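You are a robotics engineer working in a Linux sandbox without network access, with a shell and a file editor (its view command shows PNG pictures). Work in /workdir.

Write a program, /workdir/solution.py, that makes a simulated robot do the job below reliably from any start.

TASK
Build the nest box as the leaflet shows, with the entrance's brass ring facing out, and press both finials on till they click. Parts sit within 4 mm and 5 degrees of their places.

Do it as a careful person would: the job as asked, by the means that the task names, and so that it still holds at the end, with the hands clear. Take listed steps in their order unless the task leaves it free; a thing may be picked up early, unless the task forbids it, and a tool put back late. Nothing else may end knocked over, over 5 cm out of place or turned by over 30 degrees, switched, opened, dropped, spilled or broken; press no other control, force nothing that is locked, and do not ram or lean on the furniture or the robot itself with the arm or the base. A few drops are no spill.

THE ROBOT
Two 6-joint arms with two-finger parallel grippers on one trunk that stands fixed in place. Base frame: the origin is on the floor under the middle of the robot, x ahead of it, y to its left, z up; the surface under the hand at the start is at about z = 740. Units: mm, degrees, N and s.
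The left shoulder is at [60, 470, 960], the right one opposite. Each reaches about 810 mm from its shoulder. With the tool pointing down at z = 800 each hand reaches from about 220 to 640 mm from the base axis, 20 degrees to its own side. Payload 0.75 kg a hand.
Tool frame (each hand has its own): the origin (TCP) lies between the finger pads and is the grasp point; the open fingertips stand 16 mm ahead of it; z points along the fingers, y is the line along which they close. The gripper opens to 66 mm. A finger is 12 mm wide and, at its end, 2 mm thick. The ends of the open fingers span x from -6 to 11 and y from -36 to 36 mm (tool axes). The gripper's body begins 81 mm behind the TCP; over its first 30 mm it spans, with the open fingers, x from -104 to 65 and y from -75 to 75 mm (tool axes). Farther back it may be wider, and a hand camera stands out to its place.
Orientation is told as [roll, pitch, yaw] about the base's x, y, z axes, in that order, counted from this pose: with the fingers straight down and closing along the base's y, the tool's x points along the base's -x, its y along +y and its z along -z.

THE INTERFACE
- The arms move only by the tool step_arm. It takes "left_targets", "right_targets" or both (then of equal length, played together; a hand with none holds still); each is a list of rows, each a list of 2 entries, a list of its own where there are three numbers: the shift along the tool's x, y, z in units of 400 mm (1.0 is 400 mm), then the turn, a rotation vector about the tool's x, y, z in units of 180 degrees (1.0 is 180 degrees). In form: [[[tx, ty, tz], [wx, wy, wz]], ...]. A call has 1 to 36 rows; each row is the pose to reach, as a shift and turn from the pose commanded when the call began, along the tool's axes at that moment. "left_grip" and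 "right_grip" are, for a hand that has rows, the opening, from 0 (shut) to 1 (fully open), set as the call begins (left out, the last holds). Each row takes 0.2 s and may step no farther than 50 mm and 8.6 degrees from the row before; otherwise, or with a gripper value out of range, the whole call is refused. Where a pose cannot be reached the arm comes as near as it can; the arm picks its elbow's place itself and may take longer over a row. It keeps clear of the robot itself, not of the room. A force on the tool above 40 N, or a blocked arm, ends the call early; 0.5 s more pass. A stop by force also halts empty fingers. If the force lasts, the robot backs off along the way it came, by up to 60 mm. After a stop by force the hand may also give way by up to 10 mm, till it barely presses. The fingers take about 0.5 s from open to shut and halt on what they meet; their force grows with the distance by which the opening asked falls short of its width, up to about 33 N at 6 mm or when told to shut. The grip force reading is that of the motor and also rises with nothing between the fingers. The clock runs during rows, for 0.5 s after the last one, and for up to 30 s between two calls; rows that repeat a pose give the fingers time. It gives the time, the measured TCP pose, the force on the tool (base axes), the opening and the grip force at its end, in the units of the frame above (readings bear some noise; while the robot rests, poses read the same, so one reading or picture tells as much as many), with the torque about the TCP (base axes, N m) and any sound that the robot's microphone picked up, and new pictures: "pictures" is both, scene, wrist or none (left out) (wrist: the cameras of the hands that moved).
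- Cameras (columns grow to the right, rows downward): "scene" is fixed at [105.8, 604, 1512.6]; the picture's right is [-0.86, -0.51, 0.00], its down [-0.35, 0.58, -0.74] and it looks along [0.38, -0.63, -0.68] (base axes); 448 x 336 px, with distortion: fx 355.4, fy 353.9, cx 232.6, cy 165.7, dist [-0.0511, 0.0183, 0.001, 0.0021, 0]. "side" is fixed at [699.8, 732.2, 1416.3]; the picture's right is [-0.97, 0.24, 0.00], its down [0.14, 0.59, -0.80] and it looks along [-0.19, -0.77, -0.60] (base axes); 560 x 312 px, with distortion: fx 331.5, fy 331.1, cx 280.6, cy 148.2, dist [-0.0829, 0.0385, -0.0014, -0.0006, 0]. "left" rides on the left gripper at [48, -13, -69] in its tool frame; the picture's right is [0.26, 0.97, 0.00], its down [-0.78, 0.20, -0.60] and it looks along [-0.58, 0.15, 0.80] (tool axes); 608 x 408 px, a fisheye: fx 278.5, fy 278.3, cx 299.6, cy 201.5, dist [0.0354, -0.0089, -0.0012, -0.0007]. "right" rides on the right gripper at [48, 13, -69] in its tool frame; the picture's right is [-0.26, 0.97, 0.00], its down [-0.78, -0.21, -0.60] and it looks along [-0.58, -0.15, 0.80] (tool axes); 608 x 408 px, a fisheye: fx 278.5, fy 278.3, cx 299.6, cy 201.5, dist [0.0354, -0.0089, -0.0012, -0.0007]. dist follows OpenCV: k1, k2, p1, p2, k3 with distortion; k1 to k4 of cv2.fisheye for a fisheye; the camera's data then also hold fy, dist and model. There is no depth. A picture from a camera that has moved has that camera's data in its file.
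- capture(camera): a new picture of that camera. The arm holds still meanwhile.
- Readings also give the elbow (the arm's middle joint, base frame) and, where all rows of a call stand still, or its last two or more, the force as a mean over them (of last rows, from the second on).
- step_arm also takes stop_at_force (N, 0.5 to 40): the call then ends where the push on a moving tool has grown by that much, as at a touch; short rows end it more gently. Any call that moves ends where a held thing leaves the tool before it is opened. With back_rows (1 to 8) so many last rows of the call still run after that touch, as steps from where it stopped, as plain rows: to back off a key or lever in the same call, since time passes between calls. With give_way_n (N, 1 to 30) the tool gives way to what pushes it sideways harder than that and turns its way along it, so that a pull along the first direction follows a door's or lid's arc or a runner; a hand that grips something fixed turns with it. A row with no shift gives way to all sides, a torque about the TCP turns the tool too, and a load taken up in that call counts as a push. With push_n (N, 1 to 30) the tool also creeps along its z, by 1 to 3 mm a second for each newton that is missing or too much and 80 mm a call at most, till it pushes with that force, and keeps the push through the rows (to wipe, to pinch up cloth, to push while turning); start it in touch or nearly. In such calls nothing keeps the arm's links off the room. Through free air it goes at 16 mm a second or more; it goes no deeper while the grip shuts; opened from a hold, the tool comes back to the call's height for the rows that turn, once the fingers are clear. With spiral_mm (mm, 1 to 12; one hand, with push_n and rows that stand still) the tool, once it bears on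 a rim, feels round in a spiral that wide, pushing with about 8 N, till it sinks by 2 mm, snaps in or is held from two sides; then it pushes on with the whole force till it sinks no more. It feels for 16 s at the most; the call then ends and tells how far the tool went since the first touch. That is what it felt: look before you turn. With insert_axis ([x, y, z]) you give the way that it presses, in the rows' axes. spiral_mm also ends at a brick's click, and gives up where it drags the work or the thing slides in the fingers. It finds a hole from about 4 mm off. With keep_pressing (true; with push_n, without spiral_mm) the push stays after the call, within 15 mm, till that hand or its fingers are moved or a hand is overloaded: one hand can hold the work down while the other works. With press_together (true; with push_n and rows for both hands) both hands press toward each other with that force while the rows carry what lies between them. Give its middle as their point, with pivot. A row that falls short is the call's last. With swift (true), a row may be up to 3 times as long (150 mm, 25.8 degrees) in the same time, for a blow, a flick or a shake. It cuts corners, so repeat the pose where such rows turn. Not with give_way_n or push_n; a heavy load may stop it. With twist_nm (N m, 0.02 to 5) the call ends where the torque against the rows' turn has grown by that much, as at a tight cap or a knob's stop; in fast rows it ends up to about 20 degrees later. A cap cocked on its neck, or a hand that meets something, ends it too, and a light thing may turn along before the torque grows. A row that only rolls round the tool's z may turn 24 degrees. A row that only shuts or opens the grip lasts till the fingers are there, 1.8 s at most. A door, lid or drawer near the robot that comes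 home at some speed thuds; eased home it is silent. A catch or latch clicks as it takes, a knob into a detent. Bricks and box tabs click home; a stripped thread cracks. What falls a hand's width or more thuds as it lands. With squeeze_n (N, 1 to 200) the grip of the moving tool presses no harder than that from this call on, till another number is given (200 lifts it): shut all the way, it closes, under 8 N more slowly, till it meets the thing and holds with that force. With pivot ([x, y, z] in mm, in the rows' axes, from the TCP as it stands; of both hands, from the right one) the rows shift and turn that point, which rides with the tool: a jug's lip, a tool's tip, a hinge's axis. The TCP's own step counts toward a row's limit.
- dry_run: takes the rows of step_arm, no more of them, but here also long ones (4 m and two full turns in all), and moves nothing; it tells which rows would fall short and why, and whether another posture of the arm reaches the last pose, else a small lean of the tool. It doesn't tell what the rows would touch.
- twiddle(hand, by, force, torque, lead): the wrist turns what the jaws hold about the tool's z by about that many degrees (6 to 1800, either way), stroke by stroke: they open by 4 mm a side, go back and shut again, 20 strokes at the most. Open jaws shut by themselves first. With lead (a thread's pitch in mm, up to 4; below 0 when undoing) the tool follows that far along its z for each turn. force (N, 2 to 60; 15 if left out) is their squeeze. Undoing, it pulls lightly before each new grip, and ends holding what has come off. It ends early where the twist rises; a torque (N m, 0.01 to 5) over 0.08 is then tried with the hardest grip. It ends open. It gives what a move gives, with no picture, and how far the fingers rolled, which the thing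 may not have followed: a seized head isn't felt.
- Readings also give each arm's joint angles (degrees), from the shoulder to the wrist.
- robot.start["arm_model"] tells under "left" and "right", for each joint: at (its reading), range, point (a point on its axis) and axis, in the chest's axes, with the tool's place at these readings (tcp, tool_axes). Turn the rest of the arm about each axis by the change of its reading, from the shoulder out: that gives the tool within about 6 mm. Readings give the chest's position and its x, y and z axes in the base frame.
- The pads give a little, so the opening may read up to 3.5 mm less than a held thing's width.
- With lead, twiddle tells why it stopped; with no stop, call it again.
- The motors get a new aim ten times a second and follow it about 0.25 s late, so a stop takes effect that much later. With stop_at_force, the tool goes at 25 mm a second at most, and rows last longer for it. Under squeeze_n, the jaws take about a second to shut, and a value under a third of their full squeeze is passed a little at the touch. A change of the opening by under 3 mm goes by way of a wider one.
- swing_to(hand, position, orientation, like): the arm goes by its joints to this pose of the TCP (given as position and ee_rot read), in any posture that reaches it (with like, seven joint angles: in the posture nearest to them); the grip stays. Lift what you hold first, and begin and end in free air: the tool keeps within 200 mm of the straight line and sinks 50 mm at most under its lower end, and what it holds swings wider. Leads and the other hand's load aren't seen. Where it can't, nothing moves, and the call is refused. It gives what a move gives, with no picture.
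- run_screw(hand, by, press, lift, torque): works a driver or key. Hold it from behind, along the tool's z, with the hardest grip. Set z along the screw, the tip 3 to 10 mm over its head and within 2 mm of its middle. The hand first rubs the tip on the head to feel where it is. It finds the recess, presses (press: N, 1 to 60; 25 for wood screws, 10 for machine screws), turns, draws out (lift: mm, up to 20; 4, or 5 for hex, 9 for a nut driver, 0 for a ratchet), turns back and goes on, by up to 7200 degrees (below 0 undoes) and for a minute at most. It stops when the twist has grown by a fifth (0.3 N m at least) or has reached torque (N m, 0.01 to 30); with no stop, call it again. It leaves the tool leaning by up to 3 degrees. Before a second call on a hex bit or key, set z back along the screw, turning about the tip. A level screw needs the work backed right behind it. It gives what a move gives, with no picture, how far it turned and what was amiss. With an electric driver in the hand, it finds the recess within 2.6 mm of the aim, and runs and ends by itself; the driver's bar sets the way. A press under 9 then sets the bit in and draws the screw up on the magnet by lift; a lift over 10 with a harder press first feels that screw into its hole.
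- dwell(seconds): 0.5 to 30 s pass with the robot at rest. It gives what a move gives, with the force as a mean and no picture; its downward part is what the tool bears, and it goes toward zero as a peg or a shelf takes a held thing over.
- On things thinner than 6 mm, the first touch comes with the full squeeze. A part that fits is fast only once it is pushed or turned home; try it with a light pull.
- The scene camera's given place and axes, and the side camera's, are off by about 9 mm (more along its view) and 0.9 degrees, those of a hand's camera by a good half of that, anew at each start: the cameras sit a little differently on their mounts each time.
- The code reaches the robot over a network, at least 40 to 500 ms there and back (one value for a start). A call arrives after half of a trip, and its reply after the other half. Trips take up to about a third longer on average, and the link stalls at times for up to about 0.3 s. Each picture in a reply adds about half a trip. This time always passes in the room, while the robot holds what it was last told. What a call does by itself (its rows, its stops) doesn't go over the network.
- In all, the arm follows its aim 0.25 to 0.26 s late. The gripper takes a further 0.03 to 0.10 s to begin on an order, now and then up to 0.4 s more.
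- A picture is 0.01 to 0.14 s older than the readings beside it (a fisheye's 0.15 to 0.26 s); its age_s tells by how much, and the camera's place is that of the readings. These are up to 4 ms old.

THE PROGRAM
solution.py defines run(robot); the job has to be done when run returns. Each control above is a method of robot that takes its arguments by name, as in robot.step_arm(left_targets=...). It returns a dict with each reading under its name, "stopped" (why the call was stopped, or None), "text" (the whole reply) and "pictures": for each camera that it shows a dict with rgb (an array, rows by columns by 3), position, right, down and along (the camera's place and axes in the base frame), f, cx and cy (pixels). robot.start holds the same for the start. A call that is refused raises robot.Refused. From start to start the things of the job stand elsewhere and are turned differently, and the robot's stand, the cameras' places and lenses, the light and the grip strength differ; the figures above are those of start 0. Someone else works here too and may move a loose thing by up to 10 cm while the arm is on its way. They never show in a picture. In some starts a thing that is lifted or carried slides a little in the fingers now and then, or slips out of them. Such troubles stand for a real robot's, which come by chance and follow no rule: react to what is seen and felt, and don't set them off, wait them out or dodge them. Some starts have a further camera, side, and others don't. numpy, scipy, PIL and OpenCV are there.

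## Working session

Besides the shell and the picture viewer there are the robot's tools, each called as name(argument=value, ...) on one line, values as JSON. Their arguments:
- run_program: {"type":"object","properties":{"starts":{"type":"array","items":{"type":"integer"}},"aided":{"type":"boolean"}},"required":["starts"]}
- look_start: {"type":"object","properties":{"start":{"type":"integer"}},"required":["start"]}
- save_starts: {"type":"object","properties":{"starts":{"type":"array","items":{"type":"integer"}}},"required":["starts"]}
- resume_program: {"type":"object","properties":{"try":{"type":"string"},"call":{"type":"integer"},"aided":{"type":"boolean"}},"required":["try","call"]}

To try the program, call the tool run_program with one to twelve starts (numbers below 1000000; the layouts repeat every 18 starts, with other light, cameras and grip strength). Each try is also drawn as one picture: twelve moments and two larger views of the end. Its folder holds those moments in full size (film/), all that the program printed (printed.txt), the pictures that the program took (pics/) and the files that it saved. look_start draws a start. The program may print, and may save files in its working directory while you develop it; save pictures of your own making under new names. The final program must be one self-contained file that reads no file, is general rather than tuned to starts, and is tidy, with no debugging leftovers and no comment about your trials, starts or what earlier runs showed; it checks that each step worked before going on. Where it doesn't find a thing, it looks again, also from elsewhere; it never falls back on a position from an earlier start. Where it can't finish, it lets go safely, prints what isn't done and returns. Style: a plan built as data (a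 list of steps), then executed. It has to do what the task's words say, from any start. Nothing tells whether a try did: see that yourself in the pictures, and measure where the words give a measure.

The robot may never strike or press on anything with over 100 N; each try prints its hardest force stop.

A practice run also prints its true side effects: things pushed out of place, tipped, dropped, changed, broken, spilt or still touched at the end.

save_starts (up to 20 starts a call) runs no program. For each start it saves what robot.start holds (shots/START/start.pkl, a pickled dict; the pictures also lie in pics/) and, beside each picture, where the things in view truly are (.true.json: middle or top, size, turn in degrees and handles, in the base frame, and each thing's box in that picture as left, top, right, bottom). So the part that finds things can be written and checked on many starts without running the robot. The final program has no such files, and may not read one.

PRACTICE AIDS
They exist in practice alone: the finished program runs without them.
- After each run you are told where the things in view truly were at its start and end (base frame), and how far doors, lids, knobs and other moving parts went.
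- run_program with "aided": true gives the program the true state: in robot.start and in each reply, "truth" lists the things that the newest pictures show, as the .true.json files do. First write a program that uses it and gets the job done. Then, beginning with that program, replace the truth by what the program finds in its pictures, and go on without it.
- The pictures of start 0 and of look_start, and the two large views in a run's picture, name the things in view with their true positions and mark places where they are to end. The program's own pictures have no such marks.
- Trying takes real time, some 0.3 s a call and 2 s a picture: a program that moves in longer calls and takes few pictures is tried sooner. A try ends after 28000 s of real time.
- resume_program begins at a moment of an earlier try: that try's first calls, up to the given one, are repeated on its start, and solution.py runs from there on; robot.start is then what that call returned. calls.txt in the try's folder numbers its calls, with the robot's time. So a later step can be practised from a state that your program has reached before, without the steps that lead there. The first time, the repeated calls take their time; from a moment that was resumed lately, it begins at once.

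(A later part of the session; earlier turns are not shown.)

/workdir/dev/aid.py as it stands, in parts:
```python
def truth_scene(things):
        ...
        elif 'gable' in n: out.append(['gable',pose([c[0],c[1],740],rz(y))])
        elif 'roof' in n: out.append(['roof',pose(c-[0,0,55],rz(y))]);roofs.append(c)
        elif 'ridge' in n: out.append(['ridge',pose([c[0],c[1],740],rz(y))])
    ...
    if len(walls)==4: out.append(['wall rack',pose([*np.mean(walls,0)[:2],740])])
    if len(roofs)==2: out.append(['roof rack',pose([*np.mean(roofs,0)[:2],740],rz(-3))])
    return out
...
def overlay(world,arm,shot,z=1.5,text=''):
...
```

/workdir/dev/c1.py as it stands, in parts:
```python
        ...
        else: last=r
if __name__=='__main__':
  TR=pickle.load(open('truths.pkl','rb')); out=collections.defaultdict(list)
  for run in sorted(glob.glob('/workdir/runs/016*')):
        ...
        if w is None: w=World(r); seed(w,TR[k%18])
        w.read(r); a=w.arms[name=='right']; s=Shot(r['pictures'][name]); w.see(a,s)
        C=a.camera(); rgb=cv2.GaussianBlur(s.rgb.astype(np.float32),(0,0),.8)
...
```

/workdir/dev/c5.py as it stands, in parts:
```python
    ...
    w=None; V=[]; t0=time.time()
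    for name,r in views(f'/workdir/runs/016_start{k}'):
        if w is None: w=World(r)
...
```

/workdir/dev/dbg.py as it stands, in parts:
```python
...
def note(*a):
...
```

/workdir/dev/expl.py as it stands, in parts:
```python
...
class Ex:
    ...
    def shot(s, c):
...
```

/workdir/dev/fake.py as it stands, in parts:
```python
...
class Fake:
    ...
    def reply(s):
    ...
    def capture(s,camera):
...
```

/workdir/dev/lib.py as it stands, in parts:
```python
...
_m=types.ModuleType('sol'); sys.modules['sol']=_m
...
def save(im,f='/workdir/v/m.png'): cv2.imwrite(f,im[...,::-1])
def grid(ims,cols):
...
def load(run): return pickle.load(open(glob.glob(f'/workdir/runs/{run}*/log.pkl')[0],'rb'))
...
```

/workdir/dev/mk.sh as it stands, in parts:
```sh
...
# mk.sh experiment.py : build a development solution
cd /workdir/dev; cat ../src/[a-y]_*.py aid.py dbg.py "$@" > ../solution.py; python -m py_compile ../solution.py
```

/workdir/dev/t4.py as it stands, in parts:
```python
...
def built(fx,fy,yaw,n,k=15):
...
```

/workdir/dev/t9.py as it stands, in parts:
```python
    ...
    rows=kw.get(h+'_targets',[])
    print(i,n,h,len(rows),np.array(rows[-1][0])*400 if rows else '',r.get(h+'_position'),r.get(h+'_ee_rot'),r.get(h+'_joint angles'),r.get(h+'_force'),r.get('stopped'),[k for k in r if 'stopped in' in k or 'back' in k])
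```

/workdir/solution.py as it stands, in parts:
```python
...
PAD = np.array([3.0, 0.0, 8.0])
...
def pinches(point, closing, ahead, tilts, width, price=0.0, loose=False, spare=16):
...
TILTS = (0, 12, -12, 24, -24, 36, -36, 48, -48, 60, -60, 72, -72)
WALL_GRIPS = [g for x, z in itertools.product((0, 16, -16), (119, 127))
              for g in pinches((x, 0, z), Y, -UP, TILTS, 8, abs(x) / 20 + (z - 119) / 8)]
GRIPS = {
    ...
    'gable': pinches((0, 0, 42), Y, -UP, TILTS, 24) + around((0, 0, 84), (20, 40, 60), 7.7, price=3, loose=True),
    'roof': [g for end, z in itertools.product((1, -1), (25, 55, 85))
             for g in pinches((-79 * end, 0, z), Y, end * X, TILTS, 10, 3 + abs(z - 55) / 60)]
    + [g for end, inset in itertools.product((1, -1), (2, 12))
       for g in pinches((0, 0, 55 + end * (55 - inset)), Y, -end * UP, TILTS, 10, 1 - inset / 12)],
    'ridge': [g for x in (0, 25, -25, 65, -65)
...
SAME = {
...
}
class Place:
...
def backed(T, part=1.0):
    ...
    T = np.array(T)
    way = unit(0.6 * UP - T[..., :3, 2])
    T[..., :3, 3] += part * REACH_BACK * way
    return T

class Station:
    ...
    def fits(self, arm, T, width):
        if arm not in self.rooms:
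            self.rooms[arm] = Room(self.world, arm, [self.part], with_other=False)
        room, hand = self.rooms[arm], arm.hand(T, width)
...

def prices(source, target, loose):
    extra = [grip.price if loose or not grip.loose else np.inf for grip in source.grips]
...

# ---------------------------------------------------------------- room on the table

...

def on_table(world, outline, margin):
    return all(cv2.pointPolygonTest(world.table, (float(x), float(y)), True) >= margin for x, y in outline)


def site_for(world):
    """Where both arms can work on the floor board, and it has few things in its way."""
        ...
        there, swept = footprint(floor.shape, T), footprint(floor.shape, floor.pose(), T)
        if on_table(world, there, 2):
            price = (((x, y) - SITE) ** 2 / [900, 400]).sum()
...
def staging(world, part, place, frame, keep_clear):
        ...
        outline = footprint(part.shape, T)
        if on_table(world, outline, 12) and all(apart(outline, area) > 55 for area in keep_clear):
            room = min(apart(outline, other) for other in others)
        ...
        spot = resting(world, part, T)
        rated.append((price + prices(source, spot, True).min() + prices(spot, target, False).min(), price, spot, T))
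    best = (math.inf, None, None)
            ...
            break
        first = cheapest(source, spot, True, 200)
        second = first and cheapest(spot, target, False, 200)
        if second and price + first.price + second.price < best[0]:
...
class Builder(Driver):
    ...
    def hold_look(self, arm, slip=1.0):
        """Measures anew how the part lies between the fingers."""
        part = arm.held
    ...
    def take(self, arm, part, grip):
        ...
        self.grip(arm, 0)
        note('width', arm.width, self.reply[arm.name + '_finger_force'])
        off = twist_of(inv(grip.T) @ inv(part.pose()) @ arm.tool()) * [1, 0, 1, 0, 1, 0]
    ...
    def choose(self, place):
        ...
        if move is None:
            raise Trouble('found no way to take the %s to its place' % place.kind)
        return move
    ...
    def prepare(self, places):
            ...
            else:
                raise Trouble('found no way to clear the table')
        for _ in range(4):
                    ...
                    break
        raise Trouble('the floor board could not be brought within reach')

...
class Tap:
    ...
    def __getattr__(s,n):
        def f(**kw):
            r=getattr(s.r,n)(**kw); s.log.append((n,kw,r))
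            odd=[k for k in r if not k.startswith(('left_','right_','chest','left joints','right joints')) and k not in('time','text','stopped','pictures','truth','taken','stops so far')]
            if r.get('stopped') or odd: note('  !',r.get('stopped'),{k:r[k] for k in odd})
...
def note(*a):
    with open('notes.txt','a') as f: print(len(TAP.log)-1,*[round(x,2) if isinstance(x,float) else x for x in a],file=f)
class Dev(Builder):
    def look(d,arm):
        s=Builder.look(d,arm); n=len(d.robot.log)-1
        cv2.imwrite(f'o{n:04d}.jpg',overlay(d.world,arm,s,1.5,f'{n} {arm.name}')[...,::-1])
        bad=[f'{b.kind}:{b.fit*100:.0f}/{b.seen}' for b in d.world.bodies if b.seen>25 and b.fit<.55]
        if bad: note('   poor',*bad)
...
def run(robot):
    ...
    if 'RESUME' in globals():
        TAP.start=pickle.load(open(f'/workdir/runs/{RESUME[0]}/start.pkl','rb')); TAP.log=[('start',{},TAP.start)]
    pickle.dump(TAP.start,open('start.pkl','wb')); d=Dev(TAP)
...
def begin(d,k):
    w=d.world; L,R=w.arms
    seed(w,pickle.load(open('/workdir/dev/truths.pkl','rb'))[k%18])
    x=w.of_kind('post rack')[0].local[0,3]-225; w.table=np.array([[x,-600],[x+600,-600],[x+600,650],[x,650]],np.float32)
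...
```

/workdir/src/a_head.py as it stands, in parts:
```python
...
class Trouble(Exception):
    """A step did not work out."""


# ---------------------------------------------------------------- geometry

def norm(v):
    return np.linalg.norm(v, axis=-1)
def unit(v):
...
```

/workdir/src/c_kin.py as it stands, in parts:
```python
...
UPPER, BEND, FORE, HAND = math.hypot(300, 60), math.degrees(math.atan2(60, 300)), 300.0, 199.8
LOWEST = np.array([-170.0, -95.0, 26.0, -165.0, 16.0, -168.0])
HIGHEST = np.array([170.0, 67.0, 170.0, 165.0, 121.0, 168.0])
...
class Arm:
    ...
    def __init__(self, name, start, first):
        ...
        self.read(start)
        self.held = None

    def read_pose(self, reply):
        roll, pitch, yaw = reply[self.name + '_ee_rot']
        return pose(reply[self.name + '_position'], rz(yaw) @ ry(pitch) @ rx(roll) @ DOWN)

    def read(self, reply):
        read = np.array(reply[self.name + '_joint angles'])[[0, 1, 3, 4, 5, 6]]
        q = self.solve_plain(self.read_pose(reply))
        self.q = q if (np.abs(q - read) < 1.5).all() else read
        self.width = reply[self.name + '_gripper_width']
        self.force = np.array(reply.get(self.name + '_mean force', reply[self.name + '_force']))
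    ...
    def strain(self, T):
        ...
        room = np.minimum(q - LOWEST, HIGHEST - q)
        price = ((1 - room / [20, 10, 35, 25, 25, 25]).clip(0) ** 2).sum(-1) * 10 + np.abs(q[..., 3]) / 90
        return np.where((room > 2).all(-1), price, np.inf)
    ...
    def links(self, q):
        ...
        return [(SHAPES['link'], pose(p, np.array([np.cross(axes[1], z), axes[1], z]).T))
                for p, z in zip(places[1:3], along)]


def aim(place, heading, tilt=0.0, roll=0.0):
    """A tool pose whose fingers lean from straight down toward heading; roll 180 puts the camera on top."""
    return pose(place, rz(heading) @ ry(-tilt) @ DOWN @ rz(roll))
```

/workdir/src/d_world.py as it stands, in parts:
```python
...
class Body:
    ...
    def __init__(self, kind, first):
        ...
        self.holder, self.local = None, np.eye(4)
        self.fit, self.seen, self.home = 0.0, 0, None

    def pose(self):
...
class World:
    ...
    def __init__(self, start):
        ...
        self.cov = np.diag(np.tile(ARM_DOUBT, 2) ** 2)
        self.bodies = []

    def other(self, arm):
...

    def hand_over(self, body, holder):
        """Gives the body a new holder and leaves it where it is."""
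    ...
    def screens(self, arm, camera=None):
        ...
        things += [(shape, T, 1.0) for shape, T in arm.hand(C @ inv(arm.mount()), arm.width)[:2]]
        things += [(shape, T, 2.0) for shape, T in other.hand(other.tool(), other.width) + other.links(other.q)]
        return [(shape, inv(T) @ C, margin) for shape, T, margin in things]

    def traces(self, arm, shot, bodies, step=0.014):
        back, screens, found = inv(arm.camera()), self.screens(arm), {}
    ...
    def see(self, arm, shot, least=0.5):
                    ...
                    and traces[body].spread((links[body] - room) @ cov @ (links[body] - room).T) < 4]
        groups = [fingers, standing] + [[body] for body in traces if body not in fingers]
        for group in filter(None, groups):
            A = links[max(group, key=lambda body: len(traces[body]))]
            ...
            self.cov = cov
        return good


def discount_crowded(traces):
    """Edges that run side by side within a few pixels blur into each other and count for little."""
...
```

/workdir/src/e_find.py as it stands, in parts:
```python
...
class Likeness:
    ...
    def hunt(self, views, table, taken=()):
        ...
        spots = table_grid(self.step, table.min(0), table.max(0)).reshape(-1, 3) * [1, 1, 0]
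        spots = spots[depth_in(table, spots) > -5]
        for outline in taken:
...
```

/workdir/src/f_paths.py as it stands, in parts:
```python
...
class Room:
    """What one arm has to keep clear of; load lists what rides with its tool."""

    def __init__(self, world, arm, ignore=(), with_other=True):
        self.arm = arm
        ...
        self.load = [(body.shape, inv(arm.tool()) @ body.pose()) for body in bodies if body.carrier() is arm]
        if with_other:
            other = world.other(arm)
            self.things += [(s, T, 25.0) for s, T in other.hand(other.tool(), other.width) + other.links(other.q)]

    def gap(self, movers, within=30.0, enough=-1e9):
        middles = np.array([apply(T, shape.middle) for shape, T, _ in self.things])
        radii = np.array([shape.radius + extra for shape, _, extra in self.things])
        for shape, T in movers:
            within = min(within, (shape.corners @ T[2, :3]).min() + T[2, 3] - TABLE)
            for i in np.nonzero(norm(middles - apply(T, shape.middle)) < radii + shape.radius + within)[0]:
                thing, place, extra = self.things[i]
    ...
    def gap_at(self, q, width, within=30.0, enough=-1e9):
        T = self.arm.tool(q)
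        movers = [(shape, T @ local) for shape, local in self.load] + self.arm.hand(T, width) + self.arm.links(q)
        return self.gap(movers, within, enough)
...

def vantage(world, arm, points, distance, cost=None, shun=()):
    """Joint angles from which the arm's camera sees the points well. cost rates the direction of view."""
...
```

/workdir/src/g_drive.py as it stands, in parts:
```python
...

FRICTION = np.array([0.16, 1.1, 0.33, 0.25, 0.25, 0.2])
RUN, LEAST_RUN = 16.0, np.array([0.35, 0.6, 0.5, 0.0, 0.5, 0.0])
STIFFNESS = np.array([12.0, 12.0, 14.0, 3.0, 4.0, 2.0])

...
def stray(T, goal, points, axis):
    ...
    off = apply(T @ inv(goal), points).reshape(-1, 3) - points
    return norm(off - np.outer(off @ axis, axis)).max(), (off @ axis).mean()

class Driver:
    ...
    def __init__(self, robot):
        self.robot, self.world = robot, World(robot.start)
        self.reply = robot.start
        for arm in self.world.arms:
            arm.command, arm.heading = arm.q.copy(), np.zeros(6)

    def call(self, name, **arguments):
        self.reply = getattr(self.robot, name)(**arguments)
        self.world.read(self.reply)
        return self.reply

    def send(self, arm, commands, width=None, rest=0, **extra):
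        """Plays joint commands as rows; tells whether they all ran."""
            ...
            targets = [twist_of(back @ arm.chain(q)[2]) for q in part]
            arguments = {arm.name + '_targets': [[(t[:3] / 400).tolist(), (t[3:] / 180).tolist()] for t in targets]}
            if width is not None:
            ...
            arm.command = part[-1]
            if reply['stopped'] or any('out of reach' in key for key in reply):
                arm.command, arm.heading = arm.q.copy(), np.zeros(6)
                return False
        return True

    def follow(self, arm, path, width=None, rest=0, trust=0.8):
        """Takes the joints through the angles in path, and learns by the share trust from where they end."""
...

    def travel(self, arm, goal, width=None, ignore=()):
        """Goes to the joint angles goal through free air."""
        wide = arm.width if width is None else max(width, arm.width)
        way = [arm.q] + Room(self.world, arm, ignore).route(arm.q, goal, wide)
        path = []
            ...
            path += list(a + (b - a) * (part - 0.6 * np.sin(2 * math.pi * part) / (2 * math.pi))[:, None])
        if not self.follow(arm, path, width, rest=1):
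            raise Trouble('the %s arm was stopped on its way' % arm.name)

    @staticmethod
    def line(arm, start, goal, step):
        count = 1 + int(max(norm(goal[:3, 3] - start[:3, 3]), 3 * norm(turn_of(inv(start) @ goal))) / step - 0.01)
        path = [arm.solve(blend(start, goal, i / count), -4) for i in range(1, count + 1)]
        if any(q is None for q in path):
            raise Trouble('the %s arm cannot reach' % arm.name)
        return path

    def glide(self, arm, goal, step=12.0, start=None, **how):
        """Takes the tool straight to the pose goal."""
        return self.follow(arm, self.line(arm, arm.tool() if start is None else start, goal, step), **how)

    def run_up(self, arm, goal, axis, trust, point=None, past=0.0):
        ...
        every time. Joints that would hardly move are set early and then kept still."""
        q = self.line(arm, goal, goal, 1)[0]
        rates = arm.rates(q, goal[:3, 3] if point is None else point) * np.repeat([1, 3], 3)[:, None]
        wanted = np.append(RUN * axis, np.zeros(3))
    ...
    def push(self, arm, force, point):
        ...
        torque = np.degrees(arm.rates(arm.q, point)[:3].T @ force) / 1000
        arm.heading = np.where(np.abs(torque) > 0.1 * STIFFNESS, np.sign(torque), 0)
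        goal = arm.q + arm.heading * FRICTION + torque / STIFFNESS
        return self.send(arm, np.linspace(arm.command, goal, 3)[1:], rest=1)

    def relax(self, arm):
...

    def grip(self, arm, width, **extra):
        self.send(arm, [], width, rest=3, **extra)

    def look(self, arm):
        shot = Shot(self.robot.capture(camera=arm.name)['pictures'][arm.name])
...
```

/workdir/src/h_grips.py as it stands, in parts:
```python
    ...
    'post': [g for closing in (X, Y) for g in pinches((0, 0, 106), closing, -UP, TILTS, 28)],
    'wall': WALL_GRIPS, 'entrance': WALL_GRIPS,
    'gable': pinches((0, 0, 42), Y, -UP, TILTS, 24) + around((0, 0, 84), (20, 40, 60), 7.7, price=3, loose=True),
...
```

```bash
cd /workdir/src; git init -q /workdir 2>/dev/null; mv i_skills.py j_skills.py; mv h_grips.py i_grips.py
sed -i 's/spots = spots\[depth_in(table, spots) > -5\]/spots = spots[depth_in(table, spots) > 14]/' e_find.py
cat > h_scout.py <<'E'


# ---------------------------------------------------------------- looking around

STOCK = {'leaflet': 1, 'post rack': 1, 'wall rack': 1, 'roof rack': 1, 'ridge': 1, 'gable': 2, 'finial': 2, 'perch': 1}
LOOKOUTS = [(280, 270, 1070, 10, -12, 0), (370, 90, 1040, 50, 35, 160), (540, 130, 1030, 35, 45, 160),
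            (660, 300, 1030, 15, 45, 160)]
NOWHERE = pose((0, 0, -5000))


class Scout(Driver):

    @property
    def floor(self):
        return self.world.of_kind('floor')[0]

    def park(self, arm):
        goal = arm.solve(aim((300, -330 * arm.side, 1090), 25 * arm.side, 15))
        if travel_length(goal - arm.q) > 60:
            self.travel(arm, goal)

    def observe(self, arm, points, distance=170, **wishes):
        """Looks at the points from a good place, if the arm has one."""
        q = vantage(self.world, arm, points, distance, **wishes)
        if q is None:
            return None
        self.travel(arm, q, OPEN)
        return self.look(arm)

    def review(self, views):
        """Takes in the pictures once more, with all that is known by now; yields each in its turn."""
        world = self.world
        for arm in world.arms:
            world.cov[arm.slot, arm.slot] += np.diag(0.2 * ARM_DOUBT) ** 2
        for view in views:
            world.read(view.reply)
            world.see(view.arm, view.shot)
            view.settle(world)
            yield view
        world.read(self.reply)
        world.table = table_outline(views)

    def hunt(self, kind, views):
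        """The pose of a thing of this kind that is not yet known, or None."""
        taken = [footprint(body.shape, body.pose()) for body in self.world.bodies if body.middle()[2] > 0]
        T, _, (colour, edges, _) = LIKENESS[kind].hunt(views, self.world.table, taken)
        return T if colour + 2 * edges > (0.6 if kind == 'leaflet' else 1.15) else None

    def take_stock(self, kinds, views):
        world = self.world
        for kind in kinds:
            for _ in range(STOCK[kind] - len(world.of_kind(kind))):
                T = self.hunt(kind, views)
                if T is None:
                    break
                found = [world.add(kind, T, ON_TABLE * [4, 4, 1, 1, 1, 3])]
                if kind in RACKS:
                    found += [world.add(RACKS[kind][0], pose(place), [0.7, 0.7, 0.3, 0.5, 0.5, 1], found[0])
                              for place in RACKS[kind][1]]
                for view, body in itertools.product(views, found):
                    view.blank(body.shape, view.back @ body.pose(), 5)

    def find_floor(self, views):
        options = [(*LIKENESS['floor'].hunt([view], self.world.table)[:2], view) for view in views]
        T, score, view = max(options, key=lambda option: option[1])
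        if score > 1.8:
            self.world.add('floor', T @ pose(R=rz(-90 * round(yaw_of(T) / 90))), ON_TABLE * [25, 25, 1, 1, 1, 5])
            views.sort(key=lambda other: other is not view)

    def merits(self, view, body, guises):
        """How well each guise, a kind and a turn, suits the body in this picture."""
        kind, local, merits = body.kind, body.local, []
        for guise, yaw in guises:
            body.shape, body.local = SHAPES[guise], local @ pose(R=rz(yaw))
            trace = self.world.traces(view.arm, view.shot, [body]).get(body)
            strengths = view.shot.crossings(trace.pixels, trace.normals, 1)[1][:, 0] if trace else np.zeros(0)
            merits.append((strengths ** 2 / (strengths ** 2 + 100) - 0.4).sum())
        body.shape, body.local = SHAPES[kind], local
        return np.array(merits)

    def tell_apart(self, views):
        """Finds which way the posts' grooves face, and which wall is the entrance and where its ring is."""
        world = self.world
        posts, walls = world.of_kind('post'), world.of_kind('wall')
        turns, guises = [('post', yaw) for yaw in (0, 90, 180, 270)], [('wall', 0), ('entrance', 0), ('entrance', 180)]
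        votes = collections.defaultdict(float)
        for view in self.review(views):
            for body in posts + walls:
                votes[body] += self.merits(view, body, turns if body in posts else guises)
        note('votes', *[votes[b] - votes[b].max() for b in posts], *[votes[b][1:] - votes[b][0] for b in walls])
        for post in posts:
            world.relabel(post, *turns[votes[post].argmax()])
        entrance = max(walls, key=lambda wall: votes[wall][1:].max() - votes[wall][0])
        world.relabel(entrance, *guises[1 + votes[entrance][1:].argmax()])

    def further_views(self, views):
        """Yields new pictures of the spots on the table that the views show least."""
        world = self.world
        spots = table_grid(40).reshape(-1, 3)
        spots = spots[depth_in(world.table, spots) > 20]
        for body in world.bodies:
            if body.middle()[2] > 0:
                spots = spots[depth_in(footprint(body.shape, body.pose()), spots) < -10]
        while len(spots):
            shown = sum(view.shot.sample(view.open, view.pixels(spots[None]))[0] for view in views)
            spot = spots[(shown + (spots[:, 0] - 500).clip(0) / 150).argmin()]
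            spots = spots[norm(spots - spot) > 130]
            view = self.inspect(spot)
            if view:
                yield view

    def inspect(self, spot):
        """A picture of this spot of the table from well above, or None."""
        for arm in sorted(self.world.arms, key=lambda arm: norm(arm.shoulder - spot)):
            if not arm.held:
                view = self.observe(arm, spot, 290, cost=lambda way: 60 * (1 + way[2]))
                if view:
                    view.settle(self.world)
                    return view
        return None

    def survey(self):
        """Finds all the parts, and with them how the arms and their cameras truly stand."""
        world = self.world
        views = [View(arm, Shot(self.reply['pictures'][arm.name]), self.reply) for arm in world.arms]
        for arm in world.arms:
            self.park(world.other(arm))
            for x, y, z, heading, tilt, roll in LOOKOUTS:
                self.travel(arm, arm.solve(aim((x, -y * arm.side, z), heading * arm.side, tilt, roll * arm.side), -3))
                views.append(self.photo(arm))
        self.identify(views)

    def identify(self, views):
        world = self.world
        list(self.review(views))
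        for view in itertools.chain([None], itertools.islice(self.further_views(views), 10)):
            views += [view] if view else []
            if not world.of_kind('floor'):
                self.find_floor(views)
                list(self.review(views))
            self.take_stock(['leaflet', *RACKS], views)
            if all(world.of_kind(kind) for kind in RACKS) and not world.of_kind('entrance'):
                self.tell_apart(views)
            self.take_stock(LYING, views)
            missing = [kind for kind, count in (STOCK | {'floor': 1}).items()
                       if kind != 'leaflet' and len(world.of_kind(kind)) < count]
            if not missing:
                list(self.review(views))
                return
        raise Trouble('could not find: ' + ', '.join(missing))
E
python - <<'E'
f='/workdir/src/d_world.py'; s=open(f).read()
s=s.replace('''    def hand_over(self''','''    def relabel(self, body, kind, yaw):
        body.kind, body.shape = kind, SHAPES[kind]
        self.reframe(body, pose(R=rz(yaw)))

    def reframe(self, body, T):
        """Counts the body's pose from its frame T on."""
        A = adjoint(inv(T))
        body.local = body.local @ T
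        self.cov[body.slot] = A @ self.cov[body.slot]
        self.cov[:, body.slot] = self.cov[:, body.slot] @ A.T

    def hand_over(self''')
s=s.replace("        self.bodies = []\n","        self.bodies, self.table = [], None\n")
open(f,'w').write(s)
f='/workdir/src/g_drive.py'; s=open(f).read()
i=s.index("    def look(")
s=s[:i]+'''    def photo(self, arm):
        return View(arm, Shot(self.robot.capture(camera=arm.name)['pictures'][arm.name]), self.reply)

    def look(self, arm):
        view = self.photo(arm)
        self.world.see(arm, view.shot)
        return view
'''
open(f,'w').write(s)
E
cd ../dev; cat > c7.py <<'E'
from c1 import *
import lib
np.set_printoptions(precision=0)
lib._m.note=lambda *a:print(*a)
TR=pickle.load(open('truths.pkl','rb'))
for k in map(int,sys.argv[1:]):
    d=None; V=[]; t0=time.time()
    for name,r in views(f'/workdir/runs/016_start{k}'):
        if d is None: d=Scout(types.SimpleNamespace(start=r)); w=d.world
        V.append(View(w.arms[name=='right'],Shot(r['pictures'][name]),r))
    d.reply=r; d.further_views=lambda v:iter(())
    try: d.identify(V)
    except Trouble as e: print(e)
    tr=truth_scene(TR[k%18]); off=(d.floor.pose()-tr[[t[0] for t in tr].index('floor')][1])[:3,3]; bad=[]
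    for kind,T in tr:
        b=min(w.of_kind(kind),key=lambda b:norm((b.pose()-T)[:3,3])); e=(b.pose()-T)[:3,3]-off; p={'post':360,'perch':360,'entrance':360,'finial':1,'floor':90}.get(kind,180)
        dy=(yaw_of(b.pose())-yaw_of(T)+p/2)%p-p/2
        if norm(e)>3.5 or abs(dy)>4.5: bad.append((kind,e,round(dy)))
    print(k,off,bad,[b.middle()[:2] for b in w.of_kind('finial')],round(time.time()-t0))
    d.world.arms[0].held=None; pickle.dump([(b.kind,b.pose()) for b in w.bodies]+[('table',w.table)],open(f'/workdir/dev/found{k%18}.pkl','wb'))
E
(python c7.py 18 19 20 21 22 23 > /tmp/a.txt 2>&1 & python c7.py 25 26 28 30 31 34 > /tmp/b.txt 2>&1; wait); cat /tmp/a.txt /tmp/b.txt | sed 's/array//g; s/  */ /g; s/\.\([] ,]\)/\1/g'
```

```text
votes [-105 0 -125 -230] [-113 -65 0 -48] [-48 -91 -43 0] [-152 0 -146 -298] [-12 -24] [-26 -51] [ -2 -12] [23 44]
18 [-5 1 -0] [('perch', ([133, -68, 0]), -85)] [([ 673, -297]), ([ 624, -509])] 46
votes [-38 -83 -45 0] [ -70 0 -70 -141] [ 0 -114 -233 -120] [ -81 -140 -59 0] [ -6 -21] [-12 -34] [-17 -43] [-2 -0]
19 [-4 -4 -0] [('perch', ([257, -31, 0]), -30)] [([287, 23]), ([ 430, -357])] 47
votes [ -33 0 -67 -100] [-148 -88 0 -60] [-114 -233 -120 0] [ -74 0 -167 -241] [0 0] [ -9 -15] [ -9 -21] [47 74]
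20 [ 0 1 -0] [('roof', ([-0, -3, -0]), 6), ('perch', ([ 62, -66, 0]), 78)] [([ 421, -165]), ([ 642, -120])] 39
votes [-82 -96 -14 0] [ -92 0 -90 -182] [ 0 -103 -132 -28] [ -98 -160 -61 0] [ -6 -13] [ -5 -20] [-10 -27] [-13 -23]
21 [-3 -3 -0] [('entrance', ([ 6, 101, -0]), -179), ('wall', ([ 6, 1, -0]), 2), ('wall', ([ 3, 51, -0]), 0), ('wall', ([ 3, 1, -0]), 0), ('perch', ([ 257, -193, 0]), 93), ('wall rack', ([ 6, 1, -0]), 2)] [([396, 124]), ([283, -28])] 43
votes [-19 0 -25 -45] [-105 -60 0 -45] [ -75 -132 -57 0] [-108 0 -66 -174] [-18 -39] [-21 -46] [-20 -53] [21 64]
22 [ 2 -7 -0] [('wall', ([ 4, 0, -0]), -1), ('wall', ([ 4, 0, -0]), 0), ('roof', ([-5, -1, -0]), 2), ('roof', ([-4, -1, -0]), 2), ('perch', ([ 222, -187, 0]), 91), ('ridge', ([-6, -2, 0]), -1), ('wall rack', ([4, 0, 0]), -1), ('roof rack', ([-5, -0, 0]), 2)] [([ 461, -118]), ([ 388, -130])] 38
votes [ -97 -174 -77 0] [-101 0 -106 -207] [ 0 -68 -178 -110] [ -61 -107 -46 0] [-1 -3] [-1 -4] [-10 -22] [17 18]
23 [-2 4 -0] [('perch', ([ 148, -262, 0]), -39)] [([550, -7]), ([285, -60])] 39
votes [ -36 0 -81 -117] [-149 -87 0 -62] [ -80 -185 -105 0] [ -77 0 -123 -199] [ -5 -11] [-10 -18] [-14 -35] [24 35]
25 [ 2 2 -0] [('perch', ([ 261, -108, 0]), -121)] [([388, 152]), ([382, 85])] 47
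votes [-178 -332 -154 0] [ -68 0 -115 -183] [ 0 -24 -123 -99] [ -83 -145 -62 0] [-13 -25] [-31 -64] [-35 -79] [40 99]
26 [-2 4 -0] [('perch', ([209, -64, 0]), -124)] [([436, 77]), ([407, -62])] 48
votes [-135 -244 -109 0] [-156 0 -142 -298] [ 0 -63 -139 -75] [-65 -80 -15 0] [-12 -23] [-14 -27] [-23 -49] [45 49]
28 [-4 0 0] [('perch', ([ 168, -116, -0]), -132)] [([ 311, -129]), ([ 353, -374])] 43
votes [-160 -249 -89 0] [-142 0 -108 -251] [ 0 -81 -168 -87] [ -83 -100 -18 0] [ 0 -0] [ -6 -10] [ -9 -19] [27 43]
30 [ 3 -4 -0] [('roof', ([-2, -3, 0]), 5)] [([ 283, -230]), ([329, 71])] 41
votes [-139 -254 -115 0] [-134 0 -88 -222] [ 0 -129 -186 -58] [ -53 -111 -58 0] [-13 -27] [-13 -31] [-15 -44] [57 59]
31 [-9 1 0] [('perch', ([ 94, -186, -0]), -112)] [([ 398, -238]), ([340, 86])] 40
votes [-103 -205 -102 0] [-118 0 -92 -210] [ 0 -87 -196 -109] [ -75 -115 -40 0] [63 51] [-35 -18] [-22 -13] [-17 -10]
34 [ 0 1 -0] [('roof', ([ 2, -8, 0]), 4), ('roof', ([ 2, -7, -0]), 7), ('perch', ([ 122, -239, 0]), 52), ('roof rack', ([ 2, -8, 0]), 4)] [([ 565, -264]), ([ 463, -468])] 46
```

```bash
cd /workdir/dev; sed -i "s/self.take_stock(LYING, views)/self.take_stock(STOCK, views)/" ../src/h_scout.py; cat > c8.py <<'E'
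from c1 import *
import lib
lib._m.note=lambda *a:None
ims=[]
for k in map(int,sys.argv[2:]):
    d=None; V=[]
    for name,r in views(f'/workdir/runs/016_start{k}'):
        if d is None: d=Scout(types.SimpleNamespace(start=r)); w=d.world
        V.append(View(w.arms[name=='right'],Shot(r['pictures'][name]),r))
    d.reply=r; d.further_views=lambda v:iter(()); d.identify(V)
    for kind in sys.argv[1].split(','):
      b=w.of_kind(kind)[0]; got=[]
      for v in d.review(V):
        u=v.pixels(b.middle()[None])[0]
        if b.seen>20:
            im=np.hstack([np.pad(x,((300,300),(300,300),(0,0)))[int(u[1]*2)+150:int(u[1]*2)+450,int(u[0]*2)+150:int(u[0]*2)+450] for x in [overlay(w,v.arm,v.shot,2)]]); got.append((b.seen,im))
      got=sorted(got,key=lambda g:-g[0])[:3]; ims+=[g[1] for g in got]+[np.zeros((300,300,3),np.uint8)]*(3-len(got))
save(grid(ims,6))
E
python c8.py "roof rack,wall rack" 34 21
```

```text
(no output)
```

View /workdir/v/m.png

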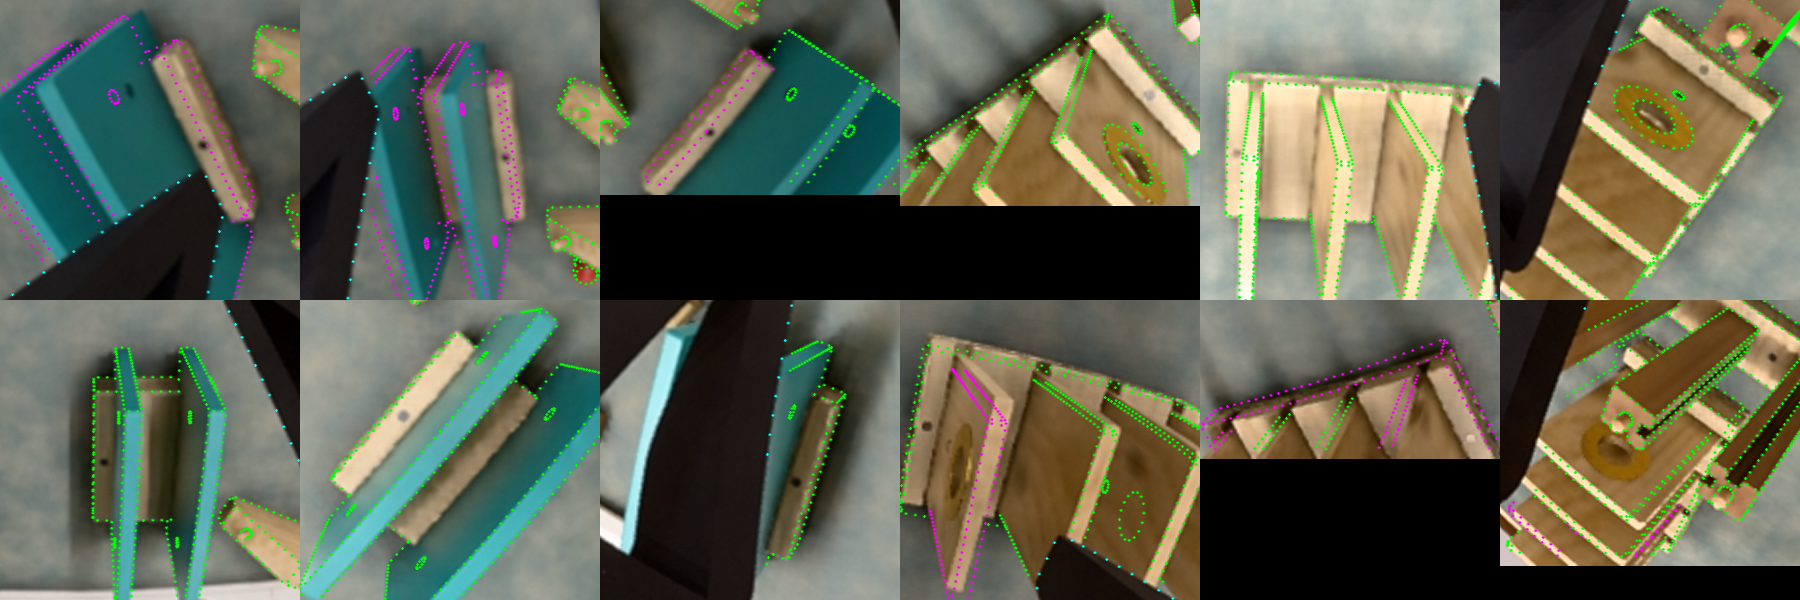

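```bash
cd /workdir/dev; python - <<'E'
f='/workdir/src/d_world.py'; s=open(f).read()
s=s.replace("""        groups = [fingers, standing] + [[body] for body in traces if body not in fingers]
""","""        things = [body for body in traces if body not in fingers]
        families = [[body for body in things if head in (body, body.holder)] for head in self.bodies]
        groups = [fingers, standing] + [family for family in families if len(family) > 1] + [[body] for body in things]
""")
s=s.replace("""    def traces(self, arm""","""    def hidden(self, arm, points, camera=None):
        C = arm.camera() if camera is None else camera
        local = apply(inv(C), points)
        return np.any([shape.hides(back[:3, 3], apply(back, local), margin)
                       for shape, back, margin in self.screens(arm, C)], 0)

    def traces(self, arm""")
open(f,'w').write(s)
f='/workdir/src/h_scout.py'; s=open(f).read()
s=s.replace("ON_TABLE * [4, 4, 1, 1, 1, 3])]","ON_TABLE * [2.5, 2.5, 1, 1, 1, 130 / SHAPES[kind].radius])]")
i=s.index("    def merits("); j=s.index("    def further_views(")
s=s[:i]+'''    def groove_marks(self, view, post):
        """How well each quarter turn of the post suits this picture."""
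        local, marks = post.local, []
        for yaw in range(0, 360, 90):
            post.local = local @ pose(R=rz(yaw))
            trace = self.world.traces(view.arm, view.shot, [post]).get(post)
            strengths = view.shot.crossings(trace.pixels, trace.normals, 1)[1][:, 0] if trace else np.zeros(0)
            marks.append((strengths ** 2 / (strengths ** 2 + 100) - 0.4).sum())
        post.local = local
        return np.array(marks)

    def ring_marks(self, view, wall):
        """For each face of the wall, how much this picture speaks for a brass ring: it is yellower than the wood."""
        marks = []
        for y in (-4.5, 4.5):
            points = apply(wall.pose(), [circle((0, y, 102), (0, 1, 0), radius, 24) for radius in (20, 31)])
            pixels = view.pixels(points)
            shown = (view.shot.inside(pixels) & ~self.world.hidden(view.arm, np.vstack(points)).reshape(2, -1)).all(0)
            yellow = view.shot.sample(view.tone, pixels) @ [0.5, 0.5, -1]
            shown &= norm(pixels[0] - pixels[1]) > 3
            marks.append(((yellow[0] - yellow[1]) / 0.15 - 0.4).clip(-0.6, 1)[shown].sum())
        return np.array(marks)

    def tell_apart(self, views):
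        """Finds which way the posts' grooves face, and which wall is the entrance and where its ring is."""
        world = self.world
        posts, walls = world.of_kind('post'), world.of_kind('wall')
        grooves, rings = np.zeros((len(posts), 4)), np.zeros((len(walls), 2))
        for view in self.review(views):
            grooves += [self.groove_marks(view, post) for post in posts]
            rings += [self.ring_marks(view, wall) for wall in walls]
        note('votes', *(grooves - grooves.max(1)[:, None]), *rings)
        for post, marks in zip(posts, grooves):
            world.relabel(post, 'post', 90 * marks.argmax())
        for number, face in sorted(np.ndindex(rings.shape), key=lambda index: -rings[index]):
            if rings.max() > 12:
                break
            T = walls[number].pose() @ pose((0, 0, 102), rz(180 * face))
            view = self.observe(world.arms[int(T[1, 3] < 0)], apply(T, circle((0, -5, 0), (0, 1, 0), 20, 8)), 220,
                                cost=lambda way: 100 * abs(way @ T[:3, 1] - 0.7))
            if view:
                view.settle(world)
                rings += [self.ring_marks(view, wall) for wall in walls]
        if rings.max() <= 12:
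            raise Trouble('could not tell which wall is the entrance')
        number, face = np.unravel_index(rings.argmax(), rings.shape)
        world.relabel(walls[number], 'entrance', 180 * face)

'''+s[j:]
open(f,'w').write(s)
s=open('c7.py').read()
s=s.replace("d.further_views=lambda v:iter(())","d.further_views=lambda v:iter(()); d.observe=lambda *a,**k:None").replace("    for kind,T in tr:\n","    for kind,T in [t for t in tr if w.of_kind(t[0])]:\n")
open('c7.py','w').write(s)
s=open('aid.py').read()
s=s.replace("pose(c-[0,0,55],rz(y))","pose(c-[0,0,55])").replace(",rz(-3))",")")
open('aid.py','w').write(s)
E
(python c7.py 18 19 20 21 22 23 > /tmp/a.txt 2>&1 & python c7.py 25 26 28 30 31 34 > /tmp/b.txt 2>&1; wait); cat /tmp/a.txt /tmp/b.txt | sed 's/array//g; s/  */ /g; s/\.\([] ,]\)/\1/g' | sed 's/^votes \(\[[^]]*\] \)\{4\}/rings /'
```

```text
rings [ 0 -1] [ 0 -8] [ -3 -12] [-6 63]
18 [-5 1 -0] [] [([ 674, -297]), ([ 624, -509])] 45
rings [ 0 11] [ 0 -2] [ 0 -3] [ 0 57]
19 [-4 -4 -0] [] [([286, 23]), ([ 430, -358])] 41
rings [0 0] [ 0 -6] [ 0 -4] [ 0 72]
20 [ 0 0 -0] [] [([ 421, -166]), ([ 642, -121])] 49
rings [0 2] [ 0 -2] [ 0 -6] [ 0 18]
21 [-4 -2 -0] [('entrance', ([10, 1, -0]), 3), ('wall', ([10, 0, -0]), 1), ('wall', ([ 9, 0, -0]), 0), ('wall', ([ 9, 0, -0]), 0), ('wall rack', ([10, 1, 0]), 1)] [([395, 125]), ([282, -27])] 48
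rings [0 5] [ 0 -5] [ 0 -11] [ 0 31]
22 [ 2 -7 -0] [('wall', ([ 4, -0, -0]), -1), ('wall', ([ 4, 0, -0]), -1), ('wall', ([ 5, 0, -0]), 0), ('roof', ([-5, -1, -0]), -1), ('roof', ([-4, -1, -0]), -1), ('ridge', ([-6, -2, 0]), -1), ('wall rack', ([4, 0, 0]), -1), ('roof rack', ([-5, -0, 0]), -1)] [([ 461, -118]), ([ 387, -131])] 44
rings [0 3] [0 4] [ 0 -3] [ 0 63]
23 [-1 4 -0] [] [([550, -7]), ([286, -60])] 45
rings [0 8] [ 0 -1] [ 0 -4] [ 0 72]
25 [ 2 1 -0] [] [([389, 152]), ([382, 85])] 45
rings [ 0 11] [ 0 -8] [ 0 -9] [ 0 59]
26 [-2 3 -0] [] [([436, 76]), ([406, -62])] 41
rings [0 3] [ 0 -3] [ 0 -2] [-6 92]
28 [-4 0 0] [] [([ 311, -129]), ([ 353, -374])] 48
rings [0 0] [ 0 -3] [ 0 -6] [ 0 41]
30 [ 3 -4 -0] [] [([ 283, -230]), ([329, 71])] 49
rings [0 6] [0 3] [0 5] [-2 87]
31 [-9 1 0] [] [([ 398, -238]), ([340, 86])] 51
rings [55 -3] [-7 0] [-2 0] [1 0]
34 [ 0 -1 -0] [] [([ 565, -266]), ([ 464, -470])] 48
```

```bash
cd /workdir/src; python - <<'E'
import re
def edit(f,*pairs):
    s=open(f).read()
    for a,b in pairs:
        assert a in s,(f,a)
        s=s.replace(a,b)
    open(f,'w').write(s)
edit('a_head.py',('''    """A step did not work out."""
''','''    """A step did not work out."""


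class Dropped(Trouble):
    """A part has left the fingers."""
'''))
edit('c_kin.py',("[-170.0, -95.0, 26.0,","[-170.0, -95.0, 36.0,"),("[20, 10, 35, 25, 25, 25]","[20, 10, 28, 25, 25, 25]"),
 ("        self.held = None\n","        self.held = self.grip = None\n        self.command, self.heading = self.q.copy(), np.zeros(6)\n        self.table_tone = np.log([115.0, 118.0, 108.0])\n"),
 ('''def aim(''','''def aim('''),
 ('''                for p, z in zip(places[1:3], along)]
''','''                for p, z in zip(places[1:3], along)]

    def bulk(self, q, width):
        return self.hand(self.tool(q), width) + self.links(q)
'''))
edit('d_world.py',("        self.fit, self.seen, self.home = 0.0, 0, None\n","        self.fit, self.seen, self.home, self.lost = 0.0, 0, None, False\n"),
 ("other.hand(other.tool(), other.width) + other.links(other.q)","other.bulk(other.q, other.width)"),
 ('''def discount_crowded(''','''    def insist(self, view, body, loose, doubts, about=None):
        """Where the body fits the picture badly, tries whether loose, which carries it, lies farther off."""
        for doubt in doubts:
            if body.fit > 0.8:
                break
            state, cov, fits = self.state(), self.cov.copy(), [(each, each.fit, each.seen) for each in self.bodies]
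            needed, seen = max(0.55, body.fit + 0.1), body.seen
            self.loosen(loose, doubt, about)
            self.see(view.arm, view.shot)
            if body.fit < needed or body.seen < 0.6 * seen:
                self.set_state(state, np.zeros(len(cov)))
                self.cov = cov
                for each, each.fit, each.seen in fits:
                    pass


def discount_crowded('''),("        return good\n\n\n    def insist","        return good\n\n    def insist"))
edit('d_world.py',("""                for each, each.fit, each.seen in fits:
                    pass
""","""                for each, marks in zip(self.bodies, fits):
                    each.fit, each.seen = marks
"""),("[(each, each.fit, each.seen) for each in self.bodies]","[(each.fit, each.seen) for each in self.bodies]"))
s=open('f_paths.py').read()
s=s.replace('''    def __init__(self, world, arm, ignore=(), with_other=True):''','''    def __init__(self, world, arm, ignore=(), others=None):''')
s=s.replace('''    """What one arm has to keep clear of; load lists what rides with its tool."""''','''    """What one arm has to keep clear of. others lists the other arm's postures; load is what rides with the tool."""''')
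i=s.index("        if with_other:"); j=s.index("    def gap(self")
s=s[:i]+'''        other = world.other(arm)
        for q in [other.q] if others is None else others:
            self.things += [(shape, T, 20.0) for shape, T in other.bulk(q, other.width)]
            if others and other.held:
                self.things.append((other.held.shape, other.tool(q) @ other.held.local, 0.0))
        self.middles = np.array([apply(T, shape.middle) for shape, T, _ in self.things])
        self.radii = np.array([shape.radius + extra for shape, _, extra in self.things])

'''+s[j:]
s=s.replace('''        middles = np.array([apply(T, shape.middle) for shape, T, _ in self.things])
        radii = np.array([shape.radius + extra for shape, _, extra in self.things])
        for shape''','''        for shape''').replace("norm(middles - apply(T, shape.middle)) < radii +","norm(self.middles - apply(T, shape.middle)) < self.radii +")
s=s.replace("+ self.arm.hand(T, width) + self.arm.links(q)","+ self.arm.bulk(q, width)")
i=s.index("def vantage(")
s=s[:i]+'''def vantage(world, arm, points, distance, cost, shun=(), others=None):
    """Joint angles from which the arm's camera sees the points well. cost rates the direction of view."""
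    points = np.atleast_2d(points)
    centre, eye = points.mean(0), arm.mount()[:3, 3]
    straight = math.degrees(math.atan2(*(centre - arm.shoulder)[1::-1]))
    ray = unit([-0.36, 0.1 * -arm.side, 1.0])
    options = []
    for heading, tilt, roll in itertools.product(range(-80, 81, 20), range(-15, 76, 15), (0, 150, -150, 75, -75)):
        R = aim((0, 0, 0), straight + heading, tilt, roll)[:3, :3]
        if all(R @ ray @ old < 0.94 for old in shun):
            far = np.array([1.0, 1.3, 1.7, 2.3])
            tools = np.array([pose(centre - R @ (eye + ray * distance * k), R) for k in far])
            prices = 30 * (far - 1) + arm.strain(tools) + cost(R @ ray)
            options += [(price + travel_length(q - arm.q) / 60, q)
                        for price, q in zip(prices, arm.solve_all(tools)) if price < math.inf]
    room, best = Room(world, arm, others=others), (math.inf, None)
    for price, q in sorted(options, key=lambda option: option[0])[:400]:
        if price > best[0]:
            break
        if room.gap_at(q, OPEN, 25.0, 24.0) > 24:
            hidden = world.hidden(arm, points, arm.camera(q))
            best = min(best, (price + 120 * hidden.mean(), q), key=lambda option: option[0])
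    return best[1]
'''
open('f_paths.py','w').write(s)
edit('g_drive.py',("[12.0, 12.0, 14.0, 3.0, 4.0, 2.0]","[2.0, 2.6, 4.6, 0.9, 0.9, 0.9]"),
('''    return norm(off - np.outer(off @ axis, axis)).max(), (off @ axis).mean()''','''    return norm(off - np.outer(off @ axis, axis)).max(), (off @ axis).min()'''),
('''        self.reply = robot.start
        for arm in self.world.arms:
            arm.command, arm.heading = arm.q.copy(), np.zeros(6)
''','''        self.reply, self.sounds = robot.start, []
'''),
('''        self.world.read(self.reply)
        return self.reply
''','''        self.world.read(self.reply)
        self.sounds.append(str(self.reply.get('heard')))
        return self.reply
'''),
('''            if reply['stopped'] or any('out of reach' in key for key in reply):
                arm.command, arm.heading = arm.q.copy(), np.zeros(6)
                return False
''','''            short = reply['stopped'] or any('out of reach' in key for key in reply)
            if short:
                arm.command, arm.heading = arm.q.copy(), np.zeros(6)
            if arm.held and not self.holds(arm):
                raise Dropped('the %s left the fingers' % arm.held.kind)
            if short:
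                return False
'''),
('''    def follow(''','''    @staticmethod
    def holds(arm):
        return arm.width > 0.4 * arm.grip.width

    def follow('''),
("    def travel(self, arm, goal, width=None, ignore=()):","    def travel(self, arm, goal, width=None, tries=3):"),
("Room(self.world, arm, ignore).route","Room(self.world, arm).route"),
('''        if not self.follow(arm, path, width, rest=1):
            raise Trouble('the %s arm was stopped on its way' % arm.name)
''','''        if not self.follow(arm, path, width, rest=1):
            # A nearly straight arm takes its own friction for a push.
            if not tries or arm.q[2] > 50:
                raise Trouble('the %s arm was stopped on its way' % arm.name)
            self.travel(arm, goal, width, tries - 1)
'''),
('''    @staticmethod
    def line(arm, start, goal, step):
        count = 1 + int(max(norm(goal[:3, 3] - start[:3, 3]), 3 * norm(turn_of(inv(start) @ goal))) / step - 0.01)
        path = [arm.solve(blend(start, goal, i / count), -4) for i in range(1, count + 1)]
        if any(q is None for q in path):
            raise Trouble('the %s arm cannot reach' % arm.name)
        return path
''','''    @staticmethod
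    def joints(arm, T):
        q = arm.solve(T, -5)
        if q is None:
            raise Trouble('the %s arm cannot reach' % arm.name)
        return q

    def line(self, arm, start, goal, step):
        count = 1 + int(max(norm(goal[:3, 3] - start[:3, 3]), 3 * norm(turn_of(inv(start) @ goal))) / step - 0.01)
        return [self.joints(arm, blend(start, goal, i / count)) for i in range(1, count + 1)]
'''),
("        q = self.line(arm, goal, goal, 1)[0]\n","        q = self.joints(arm, goal)\n"),
('''        arm.heading = np.where(np.abs(torque) > 0.1 * STIFFNESS, np.sign(torque), 0)
        goal = arm.q + arm.heading * FRICTION + torque / STIFFNESS
        return self.send(arm, np.linspace(arm.command, goal, 3)[1:], rest=1)
''','''        arm.heading = np.where(np.abs(torque) > 0.6 * FRICTION * STIFFNESS, np.sign(torque), 0)
        goal = arm.q + arm.heading * FRICTION + torque / STIFFNESS
        self.send(arm, np.linspace(arm.command, goal, 4)[1:], rest=1)
'''),
('''    def grip(self, arm, width, **extra):
        self.send(arm, [], width, rest=3, **extra)
''','''    def grip(self, arm, width):
        self.send(arm, [], width, rest=3)
'''))
E
python - <<'E'
f='/workdir/src/i_grips.py'; s=open(f).read()
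def rep(a,b):
    global s
    assert a in s,a
    s=s.replace(a,b)
rep('''WALL_GRIPS = [g for x, z in itertools.product((0, 16, -16), (119, 127))
              for g in pinches((x, 0, z), Y, -UP, TILTS, 8, abs(x) / 20 + (z - 119) / 8)]''','''WALL_GRIPS = [g for x, z in itertools.product((0, 12, -12, 24, -24), (119, 127, 131))
              for g in pinches((x, 0, z), Y, -UP, TILTS, 8, (x / 16) ** 2 + ((z - 119) / 8) ** 2)]''')
rep('''    'roof': [g for end, z in itertools.product((1, -1), (25, 55, 85))
             for g in pinches((-79 * end, 0, z), Y, end * X, TILTS, 10, 3 + abs(z - 55) / 60)]
    + [g for end, inset in itertools.product((1, -1), (2, 12))
       for g in pinches((0, 0, 55 + end * (55 - inset)), Y, -end * UP, TILTS, 10, 1 - inset / 12)],''','''    'roof': [g for end, inset in itertools.product((1, -1), (4, 12))
             for g in pinches((0, 0, 55 + end * (55 - inset)), Y, -end * UP, TILTS, 10, 1 - inset / 12)],''')
rep('''    way = unit(0.6 * UP - T[..., :3, 2])
''','''    way = unit(0.6 * (UP - T[..., 2:3, 1] * T[..., :3, 1]) - T[..., :3, 2])
''')
rep("[self.part], with_other=False)","[self.part], others=())")
i=s.index("def prices("); j=s.index("# ---------------------------------------------------------------- room on")
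s=s[:i]+'''def firm(arm, grip):
    return not grip.loose


def anyhow(arm, grip):
    return True


def prices(source, target, allowed):
    return np.array([source.price[arm][0] + target.price[arm]
                     + [grip.price if allowed(arm, grip) else np.inf for grip in source.grips]
                     for arm in source.world.arms])


def cheapest(source, target, allowed=firm, limit=1000):
    """The best move from source to target in one grip, or None."""
    total = prices(source, target, allowed)
    for index in np.argsort(total, None)[:min(limit, np.isfinite(total).sum())]:
        side, way, number = np.unravel_index(index, total.shape)
        arm = source.world.arms[side]
        if source.free(arm, 0, number) and target.free(arm, way, number):
            return Move(total[side, way, number], source.part, arm, source.grips[number], way)
    return None


def passing(source, target, allowed):
    """The price, the two moves and the pose in the air by which a board goes from hand to hand, edge to edge."""
    world, part, best = source.world, source.part, (math.inf, None, None, None)
    for x, z, roll, yaw in itertools.product((300, 370), (960, 1060), (90, -90), (0, 180, 20, 200, -20, 160)):
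        T = pose((x, 0, z), rz(yaw) @ rx(roll)) @ pose(-part.shape.middle)
        air = Station(world, part, [[T]])
        first = cheapest(source, air, allowed)
        second = first and cheapest(air, target, lambda arm, grip: allowed(arm, grip) and arm is not first.arm
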